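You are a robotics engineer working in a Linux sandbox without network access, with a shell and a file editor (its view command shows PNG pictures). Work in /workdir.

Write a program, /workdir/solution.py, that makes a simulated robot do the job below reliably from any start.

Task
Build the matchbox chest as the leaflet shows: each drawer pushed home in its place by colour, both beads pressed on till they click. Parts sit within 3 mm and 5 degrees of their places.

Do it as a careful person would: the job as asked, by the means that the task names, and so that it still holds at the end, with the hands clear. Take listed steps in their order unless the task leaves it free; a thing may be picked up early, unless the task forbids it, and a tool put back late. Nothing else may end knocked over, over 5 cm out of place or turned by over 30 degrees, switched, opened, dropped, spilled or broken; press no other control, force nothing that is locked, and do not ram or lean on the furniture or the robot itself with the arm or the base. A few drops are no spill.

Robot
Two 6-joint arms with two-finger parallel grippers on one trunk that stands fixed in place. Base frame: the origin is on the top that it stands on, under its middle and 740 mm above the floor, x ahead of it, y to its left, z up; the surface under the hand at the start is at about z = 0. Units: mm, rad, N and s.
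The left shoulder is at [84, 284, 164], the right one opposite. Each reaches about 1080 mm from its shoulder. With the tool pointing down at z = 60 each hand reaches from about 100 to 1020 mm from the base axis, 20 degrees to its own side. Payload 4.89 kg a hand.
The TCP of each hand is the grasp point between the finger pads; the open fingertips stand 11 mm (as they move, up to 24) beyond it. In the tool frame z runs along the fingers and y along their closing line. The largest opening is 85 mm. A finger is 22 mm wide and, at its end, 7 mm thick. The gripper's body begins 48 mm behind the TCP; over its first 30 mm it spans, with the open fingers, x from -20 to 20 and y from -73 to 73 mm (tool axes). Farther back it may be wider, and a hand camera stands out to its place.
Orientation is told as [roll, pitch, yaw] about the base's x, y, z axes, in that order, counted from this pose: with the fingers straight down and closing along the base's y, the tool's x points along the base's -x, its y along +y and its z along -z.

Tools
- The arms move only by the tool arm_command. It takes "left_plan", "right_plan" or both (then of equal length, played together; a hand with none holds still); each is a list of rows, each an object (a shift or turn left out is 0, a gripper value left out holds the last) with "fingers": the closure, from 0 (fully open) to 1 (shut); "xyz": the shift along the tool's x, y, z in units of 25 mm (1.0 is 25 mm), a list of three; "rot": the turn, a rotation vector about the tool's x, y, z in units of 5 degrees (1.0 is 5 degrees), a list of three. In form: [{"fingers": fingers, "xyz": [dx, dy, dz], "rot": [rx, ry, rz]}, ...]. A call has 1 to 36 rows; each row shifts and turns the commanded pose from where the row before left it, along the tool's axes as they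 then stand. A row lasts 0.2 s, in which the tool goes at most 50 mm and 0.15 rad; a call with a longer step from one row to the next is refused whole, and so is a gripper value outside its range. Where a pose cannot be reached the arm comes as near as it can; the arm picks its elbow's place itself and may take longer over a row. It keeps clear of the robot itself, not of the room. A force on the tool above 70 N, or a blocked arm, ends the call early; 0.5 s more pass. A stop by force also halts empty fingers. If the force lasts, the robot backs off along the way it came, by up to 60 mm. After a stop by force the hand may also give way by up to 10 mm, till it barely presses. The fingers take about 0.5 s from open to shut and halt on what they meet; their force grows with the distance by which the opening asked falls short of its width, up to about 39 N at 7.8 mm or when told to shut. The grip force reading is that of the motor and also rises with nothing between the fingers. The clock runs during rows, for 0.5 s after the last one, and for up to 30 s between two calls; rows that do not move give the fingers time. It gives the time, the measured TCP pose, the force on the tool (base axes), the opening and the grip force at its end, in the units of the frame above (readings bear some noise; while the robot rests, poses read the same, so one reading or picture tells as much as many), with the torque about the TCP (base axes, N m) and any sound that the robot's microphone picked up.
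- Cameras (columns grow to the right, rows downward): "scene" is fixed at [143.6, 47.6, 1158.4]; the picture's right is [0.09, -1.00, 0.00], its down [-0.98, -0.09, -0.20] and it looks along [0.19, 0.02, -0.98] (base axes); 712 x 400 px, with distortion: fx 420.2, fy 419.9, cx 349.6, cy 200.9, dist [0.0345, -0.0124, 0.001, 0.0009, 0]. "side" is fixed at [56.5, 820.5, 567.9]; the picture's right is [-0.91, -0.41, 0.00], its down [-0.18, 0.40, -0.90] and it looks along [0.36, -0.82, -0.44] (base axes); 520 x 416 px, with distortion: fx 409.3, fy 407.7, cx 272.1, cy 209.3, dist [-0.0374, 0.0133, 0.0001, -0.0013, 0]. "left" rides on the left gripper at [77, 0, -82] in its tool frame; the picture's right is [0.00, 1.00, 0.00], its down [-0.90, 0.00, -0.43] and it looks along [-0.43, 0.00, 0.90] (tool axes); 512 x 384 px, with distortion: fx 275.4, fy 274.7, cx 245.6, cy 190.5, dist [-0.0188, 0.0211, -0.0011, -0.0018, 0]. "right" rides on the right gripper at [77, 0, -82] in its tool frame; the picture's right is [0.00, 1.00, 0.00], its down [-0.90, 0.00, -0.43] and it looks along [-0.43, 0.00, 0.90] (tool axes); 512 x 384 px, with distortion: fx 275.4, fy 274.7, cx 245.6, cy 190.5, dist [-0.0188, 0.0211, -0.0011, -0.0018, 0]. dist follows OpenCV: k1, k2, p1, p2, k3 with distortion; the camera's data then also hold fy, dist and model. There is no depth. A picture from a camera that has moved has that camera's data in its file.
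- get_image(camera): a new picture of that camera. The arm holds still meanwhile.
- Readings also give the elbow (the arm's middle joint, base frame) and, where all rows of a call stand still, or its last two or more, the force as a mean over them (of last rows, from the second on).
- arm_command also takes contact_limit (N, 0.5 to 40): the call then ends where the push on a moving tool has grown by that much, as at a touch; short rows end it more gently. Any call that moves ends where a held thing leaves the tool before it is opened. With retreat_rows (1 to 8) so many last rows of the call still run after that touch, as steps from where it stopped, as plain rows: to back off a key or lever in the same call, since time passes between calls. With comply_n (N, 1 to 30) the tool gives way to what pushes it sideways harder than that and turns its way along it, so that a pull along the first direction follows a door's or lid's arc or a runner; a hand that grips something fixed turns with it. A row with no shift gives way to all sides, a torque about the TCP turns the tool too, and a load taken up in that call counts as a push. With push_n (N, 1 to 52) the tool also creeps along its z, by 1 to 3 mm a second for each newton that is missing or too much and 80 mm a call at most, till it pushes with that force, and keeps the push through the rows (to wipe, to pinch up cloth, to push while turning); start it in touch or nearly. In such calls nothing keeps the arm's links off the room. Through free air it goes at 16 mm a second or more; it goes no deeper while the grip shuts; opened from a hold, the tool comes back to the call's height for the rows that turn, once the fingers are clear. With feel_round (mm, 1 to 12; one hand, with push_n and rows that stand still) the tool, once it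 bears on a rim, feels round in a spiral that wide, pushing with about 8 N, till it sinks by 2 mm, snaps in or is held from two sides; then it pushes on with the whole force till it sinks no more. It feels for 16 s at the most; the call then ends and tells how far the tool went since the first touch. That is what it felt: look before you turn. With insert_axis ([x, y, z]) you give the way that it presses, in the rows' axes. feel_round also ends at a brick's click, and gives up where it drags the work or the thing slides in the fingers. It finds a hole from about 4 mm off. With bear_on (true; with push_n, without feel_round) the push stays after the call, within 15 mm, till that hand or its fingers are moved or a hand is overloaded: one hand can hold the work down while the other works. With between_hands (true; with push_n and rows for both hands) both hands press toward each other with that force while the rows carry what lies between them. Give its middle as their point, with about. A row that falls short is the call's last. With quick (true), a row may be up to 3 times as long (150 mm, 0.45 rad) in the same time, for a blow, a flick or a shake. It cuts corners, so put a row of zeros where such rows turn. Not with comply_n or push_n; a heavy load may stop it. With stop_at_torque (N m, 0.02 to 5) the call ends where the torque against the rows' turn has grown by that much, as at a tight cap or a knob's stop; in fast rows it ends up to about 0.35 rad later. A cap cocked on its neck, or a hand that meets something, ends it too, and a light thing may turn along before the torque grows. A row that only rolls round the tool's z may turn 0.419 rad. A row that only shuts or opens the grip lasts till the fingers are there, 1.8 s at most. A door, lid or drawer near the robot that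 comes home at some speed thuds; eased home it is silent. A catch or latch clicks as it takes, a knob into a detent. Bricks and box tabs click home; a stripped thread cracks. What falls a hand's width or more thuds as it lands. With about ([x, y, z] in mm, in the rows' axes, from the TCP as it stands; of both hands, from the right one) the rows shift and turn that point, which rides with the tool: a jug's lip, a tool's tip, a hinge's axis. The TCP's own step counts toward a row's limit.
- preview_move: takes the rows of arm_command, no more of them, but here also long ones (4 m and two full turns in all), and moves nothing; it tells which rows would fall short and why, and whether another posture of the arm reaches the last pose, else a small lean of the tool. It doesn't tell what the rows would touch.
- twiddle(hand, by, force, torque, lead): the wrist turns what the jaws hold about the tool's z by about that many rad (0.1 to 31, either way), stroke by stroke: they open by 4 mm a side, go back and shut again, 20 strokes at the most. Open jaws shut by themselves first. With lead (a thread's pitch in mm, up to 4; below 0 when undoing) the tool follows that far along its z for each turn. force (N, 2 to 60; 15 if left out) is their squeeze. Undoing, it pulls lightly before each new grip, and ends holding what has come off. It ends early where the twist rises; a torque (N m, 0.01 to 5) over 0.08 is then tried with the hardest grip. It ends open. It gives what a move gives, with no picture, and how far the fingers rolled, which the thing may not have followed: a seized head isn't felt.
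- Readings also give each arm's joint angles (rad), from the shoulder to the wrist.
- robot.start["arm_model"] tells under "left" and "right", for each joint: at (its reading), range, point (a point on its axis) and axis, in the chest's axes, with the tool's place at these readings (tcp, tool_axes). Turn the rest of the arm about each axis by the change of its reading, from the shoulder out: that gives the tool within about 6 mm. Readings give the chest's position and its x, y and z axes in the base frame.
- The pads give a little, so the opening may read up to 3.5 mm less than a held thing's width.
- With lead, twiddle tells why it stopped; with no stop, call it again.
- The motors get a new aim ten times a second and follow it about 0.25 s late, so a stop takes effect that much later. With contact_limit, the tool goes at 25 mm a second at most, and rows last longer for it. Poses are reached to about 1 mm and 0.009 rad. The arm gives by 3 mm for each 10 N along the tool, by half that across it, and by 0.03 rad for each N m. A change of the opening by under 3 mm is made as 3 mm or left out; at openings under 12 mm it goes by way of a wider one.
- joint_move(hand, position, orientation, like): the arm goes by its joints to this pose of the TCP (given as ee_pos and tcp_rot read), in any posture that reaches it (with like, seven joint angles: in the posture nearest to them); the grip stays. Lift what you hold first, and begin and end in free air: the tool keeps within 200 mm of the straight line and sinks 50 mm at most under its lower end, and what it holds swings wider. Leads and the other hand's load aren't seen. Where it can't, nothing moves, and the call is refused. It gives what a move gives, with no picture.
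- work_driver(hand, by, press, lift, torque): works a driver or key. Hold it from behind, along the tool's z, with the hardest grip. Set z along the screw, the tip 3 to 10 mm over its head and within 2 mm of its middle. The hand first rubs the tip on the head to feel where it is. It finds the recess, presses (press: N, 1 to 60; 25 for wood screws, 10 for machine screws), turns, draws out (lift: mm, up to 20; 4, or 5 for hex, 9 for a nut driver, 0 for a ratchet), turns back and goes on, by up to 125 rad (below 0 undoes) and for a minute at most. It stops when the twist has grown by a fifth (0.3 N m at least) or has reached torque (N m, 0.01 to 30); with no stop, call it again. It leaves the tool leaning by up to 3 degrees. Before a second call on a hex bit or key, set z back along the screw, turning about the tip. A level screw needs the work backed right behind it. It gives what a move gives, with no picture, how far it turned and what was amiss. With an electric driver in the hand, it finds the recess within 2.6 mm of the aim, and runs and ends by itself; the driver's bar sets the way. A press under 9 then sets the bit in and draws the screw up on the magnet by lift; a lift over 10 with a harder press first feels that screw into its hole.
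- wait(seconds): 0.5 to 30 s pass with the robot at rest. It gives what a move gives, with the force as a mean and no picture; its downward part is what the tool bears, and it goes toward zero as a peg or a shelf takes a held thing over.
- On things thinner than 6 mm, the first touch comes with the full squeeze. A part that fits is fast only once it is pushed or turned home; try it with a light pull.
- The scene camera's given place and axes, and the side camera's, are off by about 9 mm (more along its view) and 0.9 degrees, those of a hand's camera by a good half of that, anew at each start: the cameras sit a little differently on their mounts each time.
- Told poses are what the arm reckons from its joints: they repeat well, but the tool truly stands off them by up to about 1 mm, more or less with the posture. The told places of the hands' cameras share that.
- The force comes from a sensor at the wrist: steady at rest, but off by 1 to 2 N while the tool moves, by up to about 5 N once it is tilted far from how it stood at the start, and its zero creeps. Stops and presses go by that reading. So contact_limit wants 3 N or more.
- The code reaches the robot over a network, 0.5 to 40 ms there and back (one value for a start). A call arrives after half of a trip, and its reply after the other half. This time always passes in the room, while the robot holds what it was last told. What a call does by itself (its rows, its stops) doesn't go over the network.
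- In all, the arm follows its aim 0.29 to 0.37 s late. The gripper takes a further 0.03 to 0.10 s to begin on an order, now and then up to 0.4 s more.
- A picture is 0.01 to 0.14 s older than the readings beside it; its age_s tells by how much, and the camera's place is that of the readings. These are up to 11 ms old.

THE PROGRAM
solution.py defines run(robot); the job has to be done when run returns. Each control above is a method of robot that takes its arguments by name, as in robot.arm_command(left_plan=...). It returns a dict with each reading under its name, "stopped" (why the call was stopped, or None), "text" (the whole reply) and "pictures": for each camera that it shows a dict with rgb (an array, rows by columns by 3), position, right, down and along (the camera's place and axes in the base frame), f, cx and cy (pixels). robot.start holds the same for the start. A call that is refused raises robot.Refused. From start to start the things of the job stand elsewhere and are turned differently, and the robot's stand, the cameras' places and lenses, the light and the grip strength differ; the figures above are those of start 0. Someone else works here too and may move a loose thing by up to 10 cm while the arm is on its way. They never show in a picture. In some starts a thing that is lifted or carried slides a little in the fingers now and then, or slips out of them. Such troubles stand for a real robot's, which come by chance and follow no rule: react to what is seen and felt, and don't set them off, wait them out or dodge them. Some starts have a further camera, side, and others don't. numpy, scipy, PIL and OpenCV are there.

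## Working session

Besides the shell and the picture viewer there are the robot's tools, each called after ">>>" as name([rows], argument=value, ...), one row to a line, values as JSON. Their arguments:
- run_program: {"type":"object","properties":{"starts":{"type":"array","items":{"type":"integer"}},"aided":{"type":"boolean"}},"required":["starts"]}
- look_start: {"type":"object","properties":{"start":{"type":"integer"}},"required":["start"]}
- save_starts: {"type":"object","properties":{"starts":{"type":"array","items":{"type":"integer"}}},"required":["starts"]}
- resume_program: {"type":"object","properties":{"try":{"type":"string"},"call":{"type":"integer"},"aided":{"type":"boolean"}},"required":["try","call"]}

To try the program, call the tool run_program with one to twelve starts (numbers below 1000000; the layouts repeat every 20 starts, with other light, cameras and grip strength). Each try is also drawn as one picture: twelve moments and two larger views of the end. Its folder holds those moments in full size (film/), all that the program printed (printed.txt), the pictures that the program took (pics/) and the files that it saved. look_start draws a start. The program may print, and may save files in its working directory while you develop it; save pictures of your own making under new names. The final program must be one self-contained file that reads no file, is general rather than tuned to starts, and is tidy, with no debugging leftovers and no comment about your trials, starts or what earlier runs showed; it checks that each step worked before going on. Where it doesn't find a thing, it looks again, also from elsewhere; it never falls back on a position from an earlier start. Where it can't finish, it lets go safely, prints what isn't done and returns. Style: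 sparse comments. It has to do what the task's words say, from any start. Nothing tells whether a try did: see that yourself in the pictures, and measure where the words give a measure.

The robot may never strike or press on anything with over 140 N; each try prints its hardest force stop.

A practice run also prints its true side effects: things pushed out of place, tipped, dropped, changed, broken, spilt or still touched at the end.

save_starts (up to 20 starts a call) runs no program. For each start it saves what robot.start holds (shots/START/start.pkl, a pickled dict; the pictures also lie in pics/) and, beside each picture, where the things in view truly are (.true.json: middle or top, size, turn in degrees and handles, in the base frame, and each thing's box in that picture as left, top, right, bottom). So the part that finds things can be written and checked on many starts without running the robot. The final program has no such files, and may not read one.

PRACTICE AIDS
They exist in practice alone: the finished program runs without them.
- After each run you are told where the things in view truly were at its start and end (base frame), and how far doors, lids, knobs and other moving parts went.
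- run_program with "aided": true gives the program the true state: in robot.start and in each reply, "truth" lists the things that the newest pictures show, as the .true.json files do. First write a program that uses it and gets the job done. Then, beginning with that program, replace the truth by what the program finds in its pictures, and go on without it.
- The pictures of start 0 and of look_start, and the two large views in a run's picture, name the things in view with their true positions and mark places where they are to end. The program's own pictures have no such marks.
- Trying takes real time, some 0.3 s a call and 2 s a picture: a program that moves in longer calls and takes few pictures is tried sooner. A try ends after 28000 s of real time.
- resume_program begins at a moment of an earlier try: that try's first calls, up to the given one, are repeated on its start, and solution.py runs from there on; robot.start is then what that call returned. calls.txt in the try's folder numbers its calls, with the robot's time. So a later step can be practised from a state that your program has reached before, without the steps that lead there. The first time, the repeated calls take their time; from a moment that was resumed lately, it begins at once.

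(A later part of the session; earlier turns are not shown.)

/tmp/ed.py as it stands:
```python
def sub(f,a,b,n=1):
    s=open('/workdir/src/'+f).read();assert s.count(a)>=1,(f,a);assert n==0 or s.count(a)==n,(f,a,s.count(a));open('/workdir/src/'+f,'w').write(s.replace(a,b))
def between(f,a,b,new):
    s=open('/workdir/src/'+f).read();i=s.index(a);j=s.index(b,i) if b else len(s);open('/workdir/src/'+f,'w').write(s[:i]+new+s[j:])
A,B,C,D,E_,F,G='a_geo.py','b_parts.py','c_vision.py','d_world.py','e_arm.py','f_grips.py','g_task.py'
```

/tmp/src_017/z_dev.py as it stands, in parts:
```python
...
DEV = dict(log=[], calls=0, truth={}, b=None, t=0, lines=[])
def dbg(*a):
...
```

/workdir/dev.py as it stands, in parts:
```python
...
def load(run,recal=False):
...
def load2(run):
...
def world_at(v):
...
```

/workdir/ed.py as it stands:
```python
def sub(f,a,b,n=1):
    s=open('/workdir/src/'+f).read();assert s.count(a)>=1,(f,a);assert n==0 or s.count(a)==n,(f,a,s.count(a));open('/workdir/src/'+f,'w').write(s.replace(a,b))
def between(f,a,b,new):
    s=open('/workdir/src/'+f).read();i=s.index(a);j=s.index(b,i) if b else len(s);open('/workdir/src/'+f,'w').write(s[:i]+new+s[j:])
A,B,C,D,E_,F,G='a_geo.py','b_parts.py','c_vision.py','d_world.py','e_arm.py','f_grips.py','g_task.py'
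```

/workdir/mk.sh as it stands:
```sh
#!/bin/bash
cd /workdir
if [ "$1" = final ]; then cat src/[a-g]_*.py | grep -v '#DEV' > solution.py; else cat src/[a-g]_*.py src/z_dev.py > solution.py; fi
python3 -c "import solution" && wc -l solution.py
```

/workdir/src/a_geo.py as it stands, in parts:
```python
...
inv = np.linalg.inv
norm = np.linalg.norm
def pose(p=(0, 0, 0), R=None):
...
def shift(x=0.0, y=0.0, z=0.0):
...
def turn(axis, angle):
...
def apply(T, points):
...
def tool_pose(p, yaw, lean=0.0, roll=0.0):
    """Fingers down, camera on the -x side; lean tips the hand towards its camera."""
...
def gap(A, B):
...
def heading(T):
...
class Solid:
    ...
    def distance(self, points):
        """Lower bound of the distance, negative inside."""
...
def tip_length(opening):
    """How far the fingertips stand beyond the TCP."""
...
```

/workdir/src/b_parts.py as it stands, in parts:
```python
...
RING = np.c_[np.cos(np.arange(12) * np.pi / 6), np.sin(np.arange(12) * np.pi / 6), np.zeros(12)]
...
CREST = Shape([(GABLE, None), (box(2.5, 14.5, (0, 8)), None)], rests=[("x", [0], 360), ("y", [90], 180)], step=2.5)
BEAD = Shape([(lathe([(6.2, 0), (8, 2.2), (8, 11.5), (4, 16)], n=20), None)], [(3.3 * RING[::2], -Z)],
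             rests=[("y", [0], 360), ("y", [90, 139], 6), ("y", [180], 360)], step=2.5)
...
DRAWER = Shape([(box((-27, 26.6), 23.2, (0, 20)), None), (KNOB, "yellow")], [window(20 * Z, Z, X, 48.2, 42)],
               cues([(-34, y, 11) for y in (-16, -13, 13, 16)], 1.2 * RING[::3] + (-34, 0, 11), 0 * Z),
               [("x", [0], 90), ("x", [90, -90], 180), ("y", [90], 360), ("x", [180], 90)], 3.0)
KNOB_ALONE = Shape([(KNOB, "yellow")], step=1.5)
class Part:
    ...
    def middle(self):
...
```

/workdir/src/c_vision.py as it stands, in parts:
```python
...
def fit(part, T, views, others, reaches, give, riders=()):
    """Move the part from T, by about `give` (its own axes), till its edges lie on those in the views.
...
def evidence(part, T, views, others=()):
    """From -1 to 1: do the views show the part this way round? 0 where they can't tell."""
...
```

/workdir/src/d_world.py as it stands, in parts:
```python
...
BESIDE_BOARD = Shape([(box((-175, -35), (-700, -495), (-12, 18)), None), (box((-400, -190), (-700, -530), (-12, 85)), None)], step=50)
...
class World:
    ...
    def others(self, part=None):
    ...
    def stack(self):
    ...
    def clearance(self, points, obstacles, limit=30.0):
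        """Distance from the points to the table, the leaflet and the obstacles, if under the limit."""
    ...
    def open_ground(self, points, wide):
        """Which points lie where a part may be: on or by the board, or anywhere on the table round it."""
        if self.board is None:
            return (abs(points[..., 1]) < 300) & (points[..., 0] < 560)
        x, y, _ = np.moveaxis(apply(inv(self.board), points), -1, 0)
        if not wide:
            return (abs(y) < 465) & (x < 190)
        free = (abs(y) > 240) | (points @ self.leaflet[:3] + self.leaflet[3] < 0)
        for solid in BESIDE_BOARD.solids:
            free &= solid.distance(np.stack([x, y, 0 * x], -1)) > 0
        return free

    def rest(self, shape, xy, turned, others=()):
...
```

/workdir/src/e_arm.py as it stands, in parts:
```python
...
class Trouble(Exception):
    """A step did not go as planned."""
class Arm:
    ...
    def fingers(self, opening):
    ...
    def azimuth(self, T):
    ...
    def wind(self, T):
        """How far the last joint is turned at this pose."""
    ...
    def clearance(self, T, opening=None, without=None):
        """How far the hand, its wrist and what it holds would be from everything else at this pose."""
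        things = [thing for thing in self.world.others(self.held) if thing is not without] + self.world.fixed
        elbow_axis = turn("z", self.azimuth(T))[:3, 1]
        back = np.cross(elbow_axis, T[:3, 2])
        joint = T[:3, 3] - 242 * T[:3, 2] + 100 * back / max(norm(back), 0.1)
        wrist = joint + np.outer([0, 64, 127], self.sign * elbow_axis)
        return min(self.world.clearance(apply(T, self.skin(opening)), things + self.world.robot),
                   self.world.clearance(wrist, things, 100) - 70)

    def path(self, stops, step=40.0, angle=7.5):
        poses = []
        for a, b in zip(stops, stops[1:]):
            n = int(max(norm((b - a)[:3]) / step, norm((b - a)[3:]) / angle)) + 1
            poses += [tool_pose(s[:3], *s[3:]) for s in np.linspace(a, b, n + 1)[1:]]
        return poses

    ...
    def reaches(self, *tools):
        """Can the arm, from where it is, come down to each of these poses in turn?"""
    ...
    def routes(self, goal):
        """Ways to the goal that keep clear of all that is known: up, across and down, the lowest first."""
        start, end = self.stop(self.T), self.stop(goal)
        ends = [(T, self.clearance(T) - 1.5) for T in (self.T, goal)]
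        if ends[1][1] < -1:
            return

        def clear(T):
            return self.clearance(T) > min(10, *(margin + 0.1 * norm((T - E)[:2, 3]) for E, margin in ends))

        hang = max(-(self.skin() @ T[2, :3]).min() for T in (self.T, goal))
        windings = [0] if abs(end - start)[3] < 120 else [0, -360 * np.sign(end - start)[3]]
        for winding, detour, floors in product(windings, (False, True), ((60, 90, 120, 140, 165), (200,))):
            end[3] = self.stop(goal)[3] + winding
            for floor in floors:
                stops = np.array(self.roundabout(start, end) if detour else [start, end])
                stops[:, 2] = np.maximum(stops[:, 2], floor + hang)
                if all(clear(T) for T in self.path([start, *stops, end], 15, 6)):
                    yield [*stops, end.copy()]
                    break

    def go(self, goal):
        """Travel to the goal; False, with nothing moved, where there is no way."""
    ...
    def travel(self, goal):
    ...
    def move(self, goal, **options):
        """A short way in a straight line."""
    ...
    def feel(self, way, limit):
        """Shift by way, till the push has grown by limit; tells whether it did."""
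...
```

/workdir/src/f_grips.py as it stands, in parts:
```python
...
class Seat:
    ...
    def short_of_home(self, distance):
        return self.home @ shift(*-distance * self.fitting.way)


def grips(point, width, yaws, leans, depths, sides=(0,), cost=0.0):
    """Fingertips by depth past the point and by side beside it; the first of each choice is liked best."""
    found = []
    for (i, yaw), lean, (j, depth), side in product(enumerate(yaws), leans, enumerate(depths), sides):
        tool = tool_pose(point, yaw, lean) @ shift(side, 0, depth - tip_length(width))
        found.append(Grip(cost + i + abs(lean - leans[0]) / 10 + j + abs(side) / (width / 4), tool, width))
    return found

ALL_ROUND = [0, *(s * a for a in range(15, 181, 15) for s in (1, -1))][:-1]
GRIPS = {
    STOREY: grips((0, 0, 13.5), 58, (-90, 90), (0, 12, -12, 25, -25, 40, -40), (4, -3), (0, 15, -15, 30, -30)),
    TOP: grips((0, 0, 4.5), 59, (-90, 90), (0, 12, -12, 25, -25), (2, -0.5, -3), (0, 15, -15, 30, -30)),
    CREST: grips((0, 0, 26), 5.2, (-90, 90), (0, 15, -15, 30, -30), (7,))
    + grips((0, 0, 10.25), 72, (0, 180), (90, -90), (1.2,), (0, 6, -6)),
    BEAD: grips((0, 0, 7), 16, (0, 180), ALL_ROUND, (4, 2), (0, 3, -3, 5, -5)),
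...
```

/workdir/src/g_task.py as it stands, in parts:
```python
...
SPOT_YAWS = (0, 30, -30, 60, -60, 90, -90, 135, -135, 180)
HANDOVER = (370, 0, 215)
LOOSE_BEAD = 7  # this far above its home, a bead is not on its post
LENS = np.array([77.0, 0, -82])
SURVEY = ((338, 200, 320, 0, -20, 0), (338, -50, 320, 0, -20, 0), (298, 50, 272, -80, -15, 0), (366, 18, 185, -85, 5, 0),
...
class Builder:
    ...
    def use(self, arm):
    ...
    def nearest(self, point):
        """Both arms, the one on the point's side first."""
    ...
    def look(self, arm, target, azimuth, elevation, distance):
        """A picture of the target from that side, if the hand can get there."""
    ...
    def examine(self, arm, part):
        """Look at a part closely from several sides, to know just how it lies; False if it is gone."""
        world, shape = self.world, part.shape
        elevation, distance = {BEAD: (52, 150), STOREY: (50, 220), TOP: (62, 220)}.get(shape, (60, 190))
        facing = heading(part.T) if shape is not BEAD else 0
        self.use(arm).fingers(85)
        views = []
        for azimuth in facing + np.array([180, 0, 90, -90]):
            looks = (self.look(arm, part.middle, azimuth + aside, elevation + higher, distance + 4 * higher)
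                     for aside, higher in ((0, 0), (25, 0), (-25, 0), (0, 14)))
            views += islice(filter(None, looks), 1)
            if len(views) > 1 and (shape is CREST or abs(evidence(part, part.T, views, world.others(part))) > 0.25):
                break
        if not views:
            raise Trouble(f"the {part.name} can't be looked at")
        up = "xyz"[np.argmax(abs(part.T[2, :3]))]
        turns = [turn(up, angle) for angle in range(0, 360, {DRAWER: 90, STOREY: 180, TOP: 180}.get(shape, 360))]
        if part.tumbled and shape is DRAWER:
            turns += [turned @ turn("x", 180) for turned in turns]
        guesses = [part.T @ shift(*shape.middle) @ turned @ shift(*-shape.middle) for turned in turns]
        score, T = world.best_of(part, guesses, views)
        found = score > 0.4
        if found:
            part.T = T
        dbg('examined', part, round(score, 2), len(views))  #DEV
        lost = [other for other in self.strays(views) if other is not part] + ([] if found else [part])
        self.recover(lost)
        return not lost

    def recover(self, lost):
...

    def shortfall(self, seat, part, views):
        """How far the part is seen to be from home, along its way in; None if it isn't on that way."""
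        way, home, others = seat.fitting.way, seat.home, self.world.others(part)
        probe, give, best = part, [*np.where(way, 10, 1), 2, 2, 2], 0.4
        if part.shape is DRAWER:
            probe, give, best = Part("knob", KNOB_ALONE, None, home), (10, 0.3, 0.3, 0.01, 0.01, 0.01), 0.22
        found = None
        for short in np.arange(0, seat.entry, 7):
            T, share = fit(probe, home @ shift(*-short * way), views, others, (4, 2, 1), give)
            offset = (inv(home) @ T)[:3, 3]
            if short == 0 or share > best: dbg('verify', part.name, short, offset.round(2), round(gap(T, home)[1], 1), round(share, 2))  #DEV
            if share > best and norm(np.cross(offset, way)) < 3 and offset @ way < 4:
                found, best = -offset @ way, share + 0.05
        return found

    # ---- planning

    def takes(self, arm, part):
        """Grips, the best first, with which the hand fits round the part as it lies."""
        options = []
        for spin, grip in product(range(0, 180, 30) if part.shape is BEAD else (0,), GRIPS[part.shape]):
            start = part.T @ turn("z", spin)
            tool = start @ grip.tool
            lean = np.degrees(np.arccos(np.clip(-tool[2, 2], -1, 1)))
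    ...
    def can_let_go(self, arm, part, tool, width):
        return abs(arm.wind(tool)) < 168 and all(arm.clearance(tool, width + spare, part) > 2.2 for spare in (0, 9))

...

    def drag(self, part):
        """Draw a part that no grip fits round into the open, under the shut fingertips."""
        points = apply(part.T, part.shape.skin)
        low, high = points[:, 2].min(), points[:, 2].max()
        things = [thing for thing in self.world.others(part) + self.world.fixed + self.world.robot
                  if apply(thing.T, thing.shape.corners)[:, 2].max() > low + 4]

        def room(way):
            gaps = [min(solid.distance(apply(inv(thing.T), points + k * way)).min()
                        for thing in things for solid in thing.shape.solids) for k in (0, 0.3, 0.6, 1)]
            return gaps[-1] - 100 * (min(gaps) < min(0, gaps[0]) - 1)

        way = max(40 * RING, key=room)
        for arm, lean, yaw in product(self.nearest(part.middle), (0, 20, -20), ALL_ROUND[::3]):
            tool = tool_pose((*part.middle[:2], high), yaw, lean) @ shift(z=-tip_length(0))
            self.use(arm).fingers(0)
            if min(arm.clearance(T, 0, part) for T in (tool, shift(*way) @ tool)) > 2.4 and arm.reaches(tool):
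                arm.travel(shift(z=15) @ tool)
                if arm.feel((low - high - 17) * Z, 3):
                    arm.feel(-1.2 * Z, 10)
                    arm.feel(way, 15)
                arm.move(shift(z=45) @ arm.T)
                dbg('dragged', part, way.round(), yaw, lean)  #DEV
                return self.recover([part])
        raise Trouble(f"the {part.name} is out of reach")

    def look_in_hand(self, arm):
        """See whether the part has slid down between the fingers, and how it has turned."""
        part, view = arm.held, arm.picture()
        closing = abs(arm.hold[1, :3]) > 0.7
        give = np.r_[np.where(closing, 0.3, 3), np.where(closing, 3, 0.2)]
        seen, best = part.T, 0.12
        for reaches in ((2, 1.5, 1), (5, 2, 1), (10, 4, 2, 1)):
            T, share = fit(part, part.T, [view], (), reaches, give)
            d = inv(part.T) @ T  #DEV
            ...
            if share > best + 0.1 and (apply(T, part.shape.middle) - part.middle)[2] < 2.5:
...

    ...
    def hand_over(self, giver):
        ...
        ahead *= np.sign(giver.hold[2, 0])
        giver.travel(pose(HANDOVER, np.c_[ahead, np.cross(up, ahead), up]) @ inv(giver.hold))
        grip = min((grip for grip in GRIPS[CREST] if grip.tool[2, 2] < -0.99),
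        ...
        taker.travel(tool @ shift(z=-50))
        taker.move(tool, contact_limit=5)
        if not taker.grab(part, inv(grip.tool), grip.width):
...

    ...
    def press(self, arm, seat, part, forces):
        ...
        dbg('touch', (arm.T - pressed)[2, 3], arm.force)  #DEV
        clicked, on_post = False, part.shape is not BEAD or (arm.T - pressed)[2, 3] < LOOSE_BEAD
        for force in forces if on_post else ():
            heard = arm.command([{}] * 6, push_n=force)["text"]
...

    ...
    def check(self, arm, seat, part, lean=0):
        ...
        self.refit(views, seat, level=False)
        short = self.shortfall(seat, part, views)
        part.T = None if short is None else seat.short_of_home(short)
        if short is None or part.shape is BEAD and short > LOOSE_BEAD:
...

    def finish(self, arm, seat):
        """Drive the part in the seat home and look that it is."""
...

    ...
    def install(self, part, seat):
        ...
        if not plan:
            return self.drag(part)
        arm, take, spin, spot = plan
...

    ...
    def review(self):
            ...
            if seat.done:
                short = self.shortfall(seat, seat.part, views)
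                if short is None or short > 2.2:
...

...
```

```bash
cd /workdir && grep -n " 104[5-9]\.\| 105[0-1]\." runs/019_start7/calls.txt; python3 - <<'EOF'
from dev import *
import json
V,c=load2('019_start7')
W=world_at(V[16])
for p in W.others(): print(p.name,p.middle.round())
class R: pass
r=R(); r.start=pickle.load(open('shots/7/start.pkl','rb'))
a=Arm(r,'left',W)
for p in ((389,-127,144),(366,-90,156)):
    T=tool_pose(p,-60,76,1)
    ea=turn("z", a.azimuth(T))[:3, 1]; back=np.cross(ea,T[:3,2]); joint=T[:3, 3] - 242 * T[:3, 2] + 100 * back / max(norm(back), 0.1)
    wrist = joint + np.outer([0, 64, 127], a.sign * ea)
    print(a.azimuth(T),wrist.round(), W.clearance(wrist,W.others()+W.fixed,100)-70, a.clearance(T))
EOF
```

```text
759:759 1046.4 s arm_command
760:760 1046.4 s get_image
761:761 1047.5 s arm_command
762:762 1047.5 s get_image
763:763 1049.5 s arm_command
764:764 1049.6 s get_image
765:765 1049.8 s preview_move
plinth [389. -69.  18.]
storey [389. -69.  64.]
storey [389. -69.  91.]
storey [389. -69.  38.]
top [389. -69. 109.]
blue drawer [ 319. -221.   22.]
green drawer [ 305. -316.   23.]
red drawer [ 301. -461.   23.]
blue drawer [ 452. -238.   23.]
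green drawer [ 444. -312.   23.]
red drawer [ 460. -424.   23.]
bead [ 389. -126.  125.]
bead [388. -11. 122.]
crest [284. 274.  37.]
-40.17945049592067 [[251.  92. 106.]
 [292. 141. 106.]
 [333. 189. 106.]] 14.746289287600945 3.724938821642354
-37.911310184920794 [[227. 129. 118.]
 [267. 179. 118.]
 [305. 229. 118.]] 1.601400039199035 1.601400039199035
```

```bash
cd /workdir && python3 - <<'EOF'
import cv2,numpy as np
ims=[cv2.resize(cv2.imread(f'runs/019_start7/pics/{n}_scene.png')[60:330,130:470],None,fx=2,fy=2,interpolation=cv2.INTER_CUBIC) for n in (762,764)]
cv2.imwrite('v/a.png',np.hstack(ims))
EOF
```

```text
[ WARN:0@0.020] global loadsave.cpp:275 findDecoder imread_('runs/019_start7/pics/764_scene.png'): can't open/read file: check file path/integrity
Traceback (most recent call last):
  File "<stdin>", line 2, in <module>
TypeError: 'NoneType' object is not subscriptable
```

View /workdir/v/a.png

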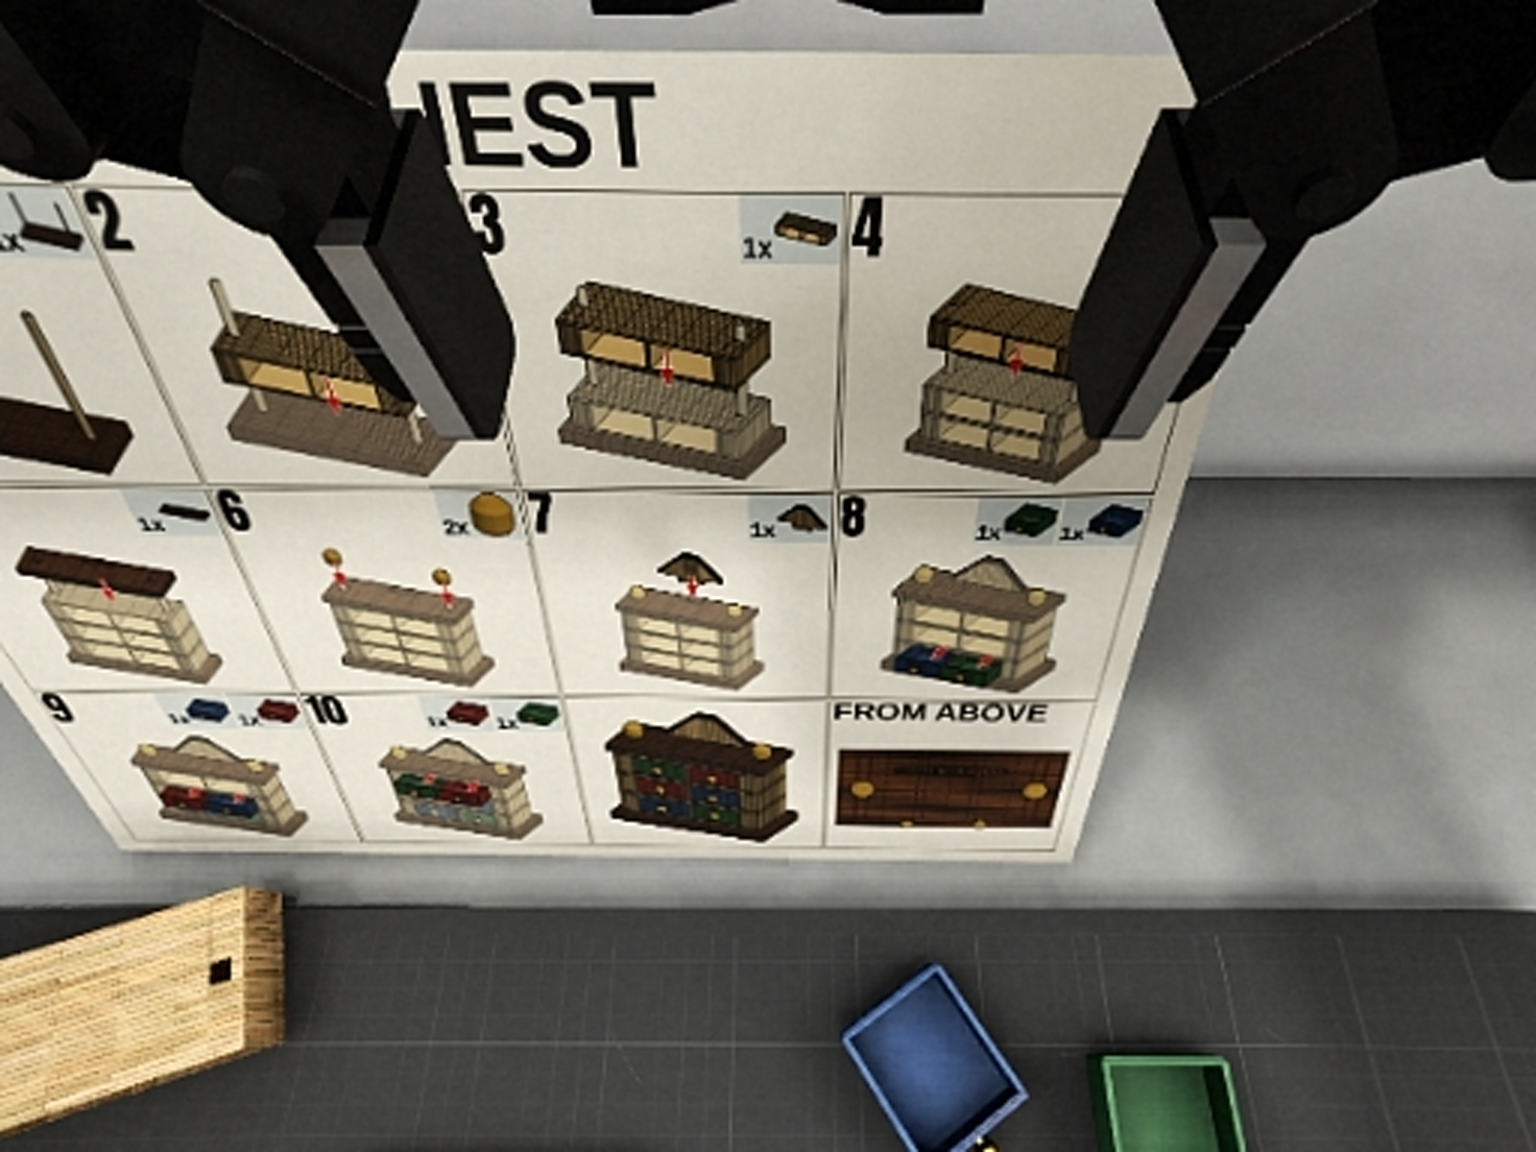

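```bash
cd /workdir && ls runs/019_start7/pics | grep png | awk -F_ '$1>750 && $1<775' | tr '\n' ' '; cat runs/019_start7/pics/762_scene.json | head -c 600
```

```text
751_scene.png 753_scene.png 755_scene.png 757_scene.png 759_scene.png 762_scene.png 763_left.png 766_scene.png 767_left.png 770_scene.png 771_left.png 774_scene.png {"position": [45.5, -55.3, 1108.1], "right": [0.0853, -0.9964, 0.0], "down": [-0.9679, -0.0829, -0.2372], "along": [0.2363, 0.0202, -0.9715], "f": 435.4, "cx": 349.6, "cy": 200.9, "fy": 435.1, "dist": [0.0345, -0.0124, 0.001, 0.0009, 0], "model": "radial", "age_s": 0.042}
```

```bash
cd /workdir && python3 - <<'EOF'
import cv2,numpy as np
ims=[cv2.resize(cv2.imread(f'runs/019_start7/pics/{n}_scene.png')[60:330,100:440],None,fx=2,fy=2,interpolation=cv2.INTER_CUBIC) for n in (757,759)]
cv2.imwrite('v/a.png',np.hstack(ims))
EOF
```

```text
(no output)
```

View /workdir/v/a.png

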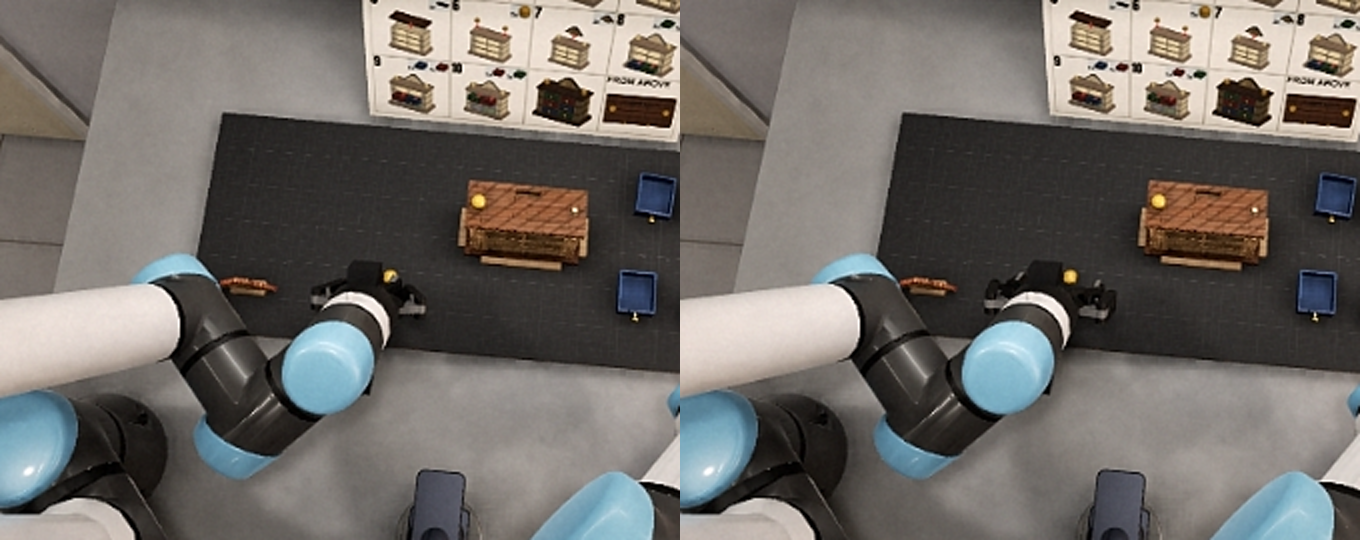

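```bash
cd /workdir && ls runs/019_start7/pics | grep png | awk -F_ '$1>774 && $1<835' | tr '\n' ' '
```

```text
775_left.png 780_scene.png 781_left.png 784_scene.png 785_left.png 787_scene.png 789_scene.png 791_scene.png 793_scene.png 795_scene.png 797_scene.png 800_scene.png 802_scene.png 804_scene.png 806_scene.png 808_scene.png 810_scene.png 812_scene.png 814_scene.png 816_scene.png 819_scene.png 821_scene.png 824_scene.png 825_right.png 828_scene.png 829_right.png 832_scene.png 834_scene.png 
```

```bash
cd /workdir && python3 - <<'EOF'
import cv2,numpy as np
ims=[cv2.resize(cv2.imread(f'runs/019_start7/pics/{n}_scene.png')[60:330,100:440],None,fx=2,fy=2,interpolation=cv2.INTER_CUBIC) for n in (814,816)]
cv2.imwrite('v/a.png',np.hstack(ims))
EOF
```

```text
(no output)
```

View /workdir/v/a.png

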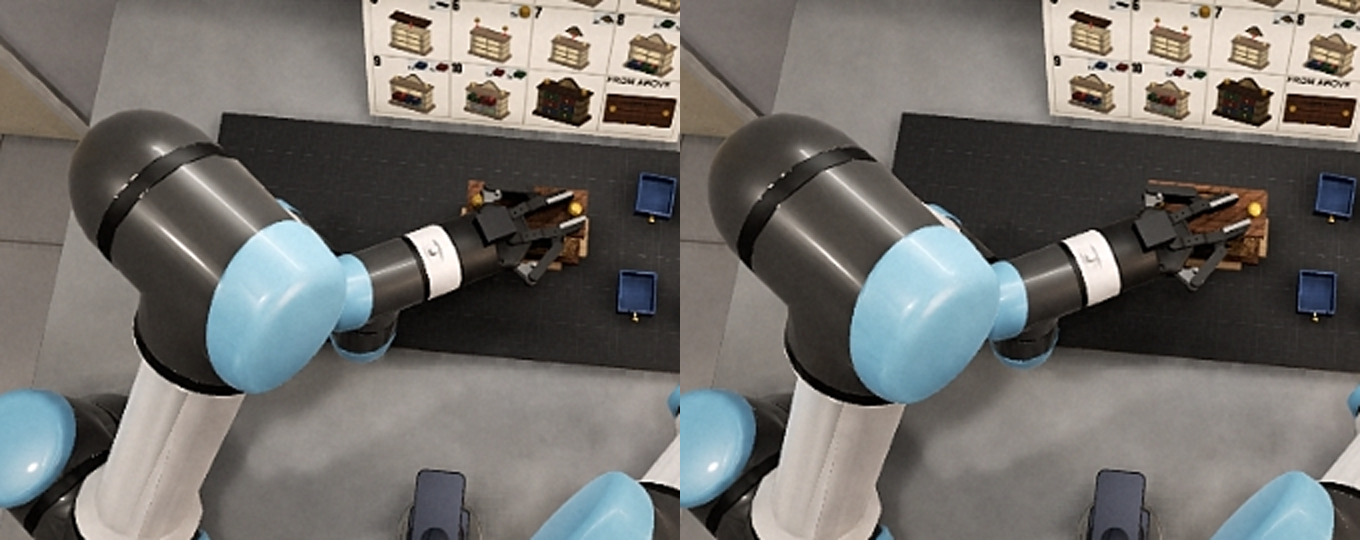

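```bash
cd /workdir && python3 - <<'EOF'
from ed import *
# wrist margin, row size
sub(E_,'''np.outer([0, 64, 127], self.sign * elbow_axis)''','''np.outer([0, 55, 110, 165], self.sign * elbow_axis)''')
sub(E_,'''self.world.clearance(wrist, things, 100) - 70)''','''self.world.clearance(wrist, things, 115) - 84)''')
sub(E_,'''norm((b - a)[3:]) / angle)) + 1''','''abs(b - a)[3:].sum() / angle)) + 1''')
sub(E_,'''step=40.0, angle=7.5''','''step=40.0, angle=8.3''')
sub(E_,'''[start, *stops, end], 15, 6)''','''[start, *stops, end], 15, 7)''')
sub(G,'''        return abs(arm.wind(tool)) < 168 and all(arm.clearance(tool, width + spare, part) > 2.2 for spare in (0, 9))''',
'''        return abs(arm.wind(tool)) < 168 and all(arm.clearance(tool @ shift(z=-back), width + spare, part) > 2.2
                                                 for back, spare in ((0, 0), (0, 9), (45, 9)))''')
# wide area
sub(D,'''        free = (abs(y) > 240) | (points @ self.leaflet[:3] + self.leaflet[3] < 0)
        for solid in BESIDE_BOARD.solids:
            free &= solid.distance(np.stack([x, y, 0 * x], -1)) > 0
        return free
''','''        before_leaflet = points @ self.leaflet[:3] + self.leaflet[3] < 0
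        return (abs(y) < 490) & (x < 240) & ((abs(y) > 240) | before_leaflet)
''')
sub(D,'''on or by the board, or anywhere on the table round it.''','''on or by the board, or on the table round it.''')
# examine
sub(G,'''        facing = heading(part.T) if shape is not BEAD else 0
''','''        facing = heading(part.T) if shape is not BEAD else 0
        unsure = part.tumbled and shape is DRAWER
''')
sub(G,'''            looks = (self.look(arm, part.middle, azimuth + aside, elevation + higher, distance + 4 * higher)''',
'''            looks = (self.look(arm, part.middle, azimuth + aside, elevation - 10 * unsure + higher, distance + 4 * higher)''')
sub(G,'''            if len(views) > 1 and (shape is CREST or abs(evidence(part, part.T, views, world.others(part))) > 0.25):
''','''            plain = shape is CREST or abs(evidence(part, part.T, views, world.others(part))) > 0.25
            if len(views) > 1 and plain and not unsure:
''')
sub(G,'''        if part.tumbled and shape is DRAWER:
            turns +=''','''        if unsure:
            turns +=''')
# shortfall
between(G,'    def shortfall(self','    # ---- planning','''    def sighting(self, seat, part, views):
        """The pose on or by its way in at which the part is seen best; None if it isn't seen there."""
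        way, others = seat.fitting.way, self.world.others(part)
        probe, give, best = part, [*np.where(way, 10, 1), 2, 2, 2], 0.4
        if part.shape is DRAWER:
            probe, give, best = Part("knob", KNOB_ALONE, None, seat.home), (10, 0.3, 0.3, 0.01, 0.01, 0.01), 0.22
        seen = None
        for short in np.arange(0, seat.entry, 7):
            T, share = fit(probe, seat.short_of_home(short), views, others, (4, 2, 1), give)
            if short == 0 or share > best: dbg('verify', part.name, short, (inv(seat.home) @ T)[:3, 3].round(2), round(gap(T, seat.home)[1], 1), round(share, 2))  #DEV
            if share > best:
                seen, best = T, share + 0.05
        return seen

''')
sub(F,'''        return self.home @ shift(*-distance * self.fitting.way)
''','''        return self.home @ shift(*-distance * self.fitting.way)

    def shortfall(self, T):
        """How far from home a part at this pose is; None if it isn't in the seat."""
        if T is not None:
            offset, way = (inv(self.home) @ T)[:3, 3], self.fitting.way
            if norm(np.cross(offset, way)) < 3 and -4 < -offset @ way < self.rim - 3:
                return -offset @ way
        return None
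''')
between(G,'''        short = self.shortfall(seat, part, views)
''','    def finish(self','''        seen = self.sighting(seat, part, views)
        short = seat.shortfall(seen)
        if short is None:
            seat.part, part.placed, part.T = None, False, None if part.shape is DRAWER else seen
        else:
            part.T = seat.short_of_home(short)
        return short

''')
sub(G,'''short = self.shortfall(seat, seat.part, views)''','''short = seat.shortfall(self.sighting(seat, seat.part, views))''')
sub(G,'''        clicked, on_post = False, part.shape is not BEAD or (arm.T - pressed)[2, 3] < LOOSE_BEAD
        for force in forces if on_post else ():''','''        clicked, entered = False, (arm.T - pressed)[2, 3] < seat.rim - 3
        for force in forces if entered else ():''')
sub(G,'''LOOSE_BEAD = 7  # this far above its home, a bead is not on its post
''','')
# hand-over
sub(G,'''HANDOVER = (370, 0, 215)
''','''HANDOVERS = [shift(x, 0, z) @ turn("z", yaw) for x, z in ((370, 215), (430, 260)) for yaw in (0, 20, -20, 35, -35)]
''')
between(G,'''        giver.travel(pose(HANDOVER''','''        taker.move(tool, contact_limit=5)''','''        offered = pose(R=np.c_[ahead, np.cross(up, ahead), up]) @ inv(giver.hold)
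        choices = [grip for grip in GRIPS[CREST] if grip.tool[2, 2] < -0.99]
        taker.fingers(25)
        for place in HANDOVERS:
            if abs(giver.wind(place @ offered)) < 168 and giver.go(place @ offered):
                grip = min(choices, key=lambda grip: abs(taker.wind(part.T @ grip.tool)))
                tool = part.T @ grip.tool
                if taker.go(tool @ shift(z=-50)):
                    break
        else:
            raise Trouble(f"the hands can't meet to pass the {part.name}")
''')
# shove
between(G,'    def drag(self, part):','    def look_in_hand','''    def shove(self, part):
        """Push a part that no grip fits round into the open, with the shut fingertips."""
        points = apply(part.T, part.shape.skin)
        foot = np.r_[part.middle[:2], points[:, 2].min() + 3]
        things = [thing for thing in self.world.others(part) + self.world.fixed + self.world.robot
                  if apply(thing.T, thing.shape.corners)[:, 2].max() > foot[2] + 1]

        def room(way):
            gaps = [min(solid.distance(apply(inv(thing.T), points + far * way)).min()
                        for thing in things for solid in thing.shape.solids) for far in (0, 12, 25, 45)]
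            return gaps[-1] - 100 * (min(gaps) < min(0, gaps[0]) - 1)

        ways = [way for way in sorted(RING, key=room, reverse=True) if room(way) > -20]
        for arm, way in product(self.nearest(part.middle), ways):
            behind = next(p for p in foot - np.outer(range(10, 120, 2), way) if norm((points - p)[:, :2], axis=1).min() > 18)
            self.use(arm).fingers(0)
            for lean, yaw in product((0, 20, -20), ALL_ROUND[::3]):
                tool = tool_pose(behind + abs(lean) / 5 * Z, yaw, lean) @ shift(z=-tip_length(0))
                if (arm.clearance(tool, 0) > 2.4 and all(arm.clearance(shift(*far * way) @ tool, 0, part) > 2.4 for far in (25, 50))
                        and arm.reaches(tool) and arm.go(shift(z=30) @ tool)):
                    if not arm.feel(-30 * Z, 4):
                        arm.feel(50 * way, 8)
                        arm.move(shift(*-5 * way) @ arm.T)
                    arm.move(shift(z=45) @ arm.T)
                    dbg('shoved', part, way.round(1), yaw, lean)  #DEV
                    return self.recover([part])
        raise Trouble(f"the {part.name} is out of reach")

''')
sub(G,'return self.drag(part)','return self.shove(part)')
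EOF
./mk.sh && cat t9.py | head -50
```

```text
1737 solution.py
from dev import *
from lay import things
class Stub:
    Refused=KeyError
    def __init__(s):s.start=pickle.load(open('shots/0/start.pkl','rb'))
    def preview_move(s,**k):return {'text':'ok'}
def builder(n):
    B=Builder(Stub());B.use=lambda a:a;W=B.world;ts=things(n)
    def T_of(t,sh):
        c=(sh.corners.min(0)+sh.corners.max(0))/2;T=shift(*t['centre'])@turn('z',t['yaw']+90)@shift(*-c)
        return T
    W.plinth.T=T_of([t for t in ts if 'plinth' in t['name']][0],PLINTH);W.lay_out(np.zeros((0,3)))
    W.leaflet=np.array([1,0,-.45,-(W.plinth.T[0,3]+150)])/norm([1,.45])
    for key,pool in(('storey',W.storeys),('top',[W.top]),('bead',W.beads),('crest',[W.crest]),('drawer',W.drawers)):
        for p,t in zip(pool,[t for t in ts if t['name'].endswith(key)]):
            p.T=T_of(t,p.shape)
            if key=='bead':p.T=W.rest(BEAD,np.array(t['centre'][:2]),turn('yz',(t['tilt'],t['yaw']*(t['tilt']>0))))
            elif t['tilt']>1:p.T=W.rest(p.shape,p.middle[:2],turn('z',t['yaw']+90))
    return B
if __name__=='__main__':
  for n in range(int(sys.argv[1]),20,2):
    B=builder(n);W=B.world;out=[]
    for s in B.seats:
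        for k in range(6):
            bl=B.blockers(s);p=min(bl or (p for p in s.pool if not p.placed),key=B.effort)
            if p.T is None:out.append(p.name+' MISSING');p.placed=True;break
            t0=time.time();pl=next(B.plans(p,s if p in s.pool and len(bl)<2 else None),None);dt=time.time()-t0
            if not pl:out.append(p.name+' NONE');break
            if pl.spot is not None or dt>3 or pl.take.grip.cost>3 and p.shape is not DRAWER:
                out.append(f"{s.name[:8]}:{p.name[:5]} {'BLOCK '*bool(bl)}{'STAGED '*(pl.spot is not None)}{pl.arm.side[0]} c{pl.take.grip.cost:.1f} l{tool_angles(pl.take.start@pl.take.grip.tool)[1]:.0f}"+(f" {dt:.0f}s" if dt>3 else ''))
            if pl.spot is None:break
            p.T=pl.spot
        s.part=p;p.T=s.home;p.placed=True
    print(n,' | '.join(out),flush=True)
```

```bash
cd /workdir && export OMP_NUM_THREADS=1; (python3 t9.py 0 > /tmp/a0.txt 2>&1 &) ; python3 t9.py 1 > /tmp/a1.txt 2>&1; sleep 20; cat /tmp/a0.txt /tmp/a1.txt | cut -c1-260
```

```text
0 
2 
4 
6 green dr:blue  BLOCK STAGED r c7.0 l-0
8 
10 blue dra:blue  STAGED r c5.0 l-0 7s
12 right be:bead STAGED l c11.5 l-34 9s | right be:bead l c8.2 l-15
14 
16 
18 blue dra:blue  STAGED r c5.0 l-0 10s
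1 green dr:green STAGED r c5.0 l-0 6s
3 right be:bead r c8.2 l-15
5 
7 right be:bead r c8.2 l-15
9 right be:bead STAGED r c0.8 l-0 3s
11 
13 bead MISSING
15 blue dra:blue  STAGED r c5.0 l-0 8s
17 blue dra:blue  STAGED r c7.5 l15 5s
19 
```

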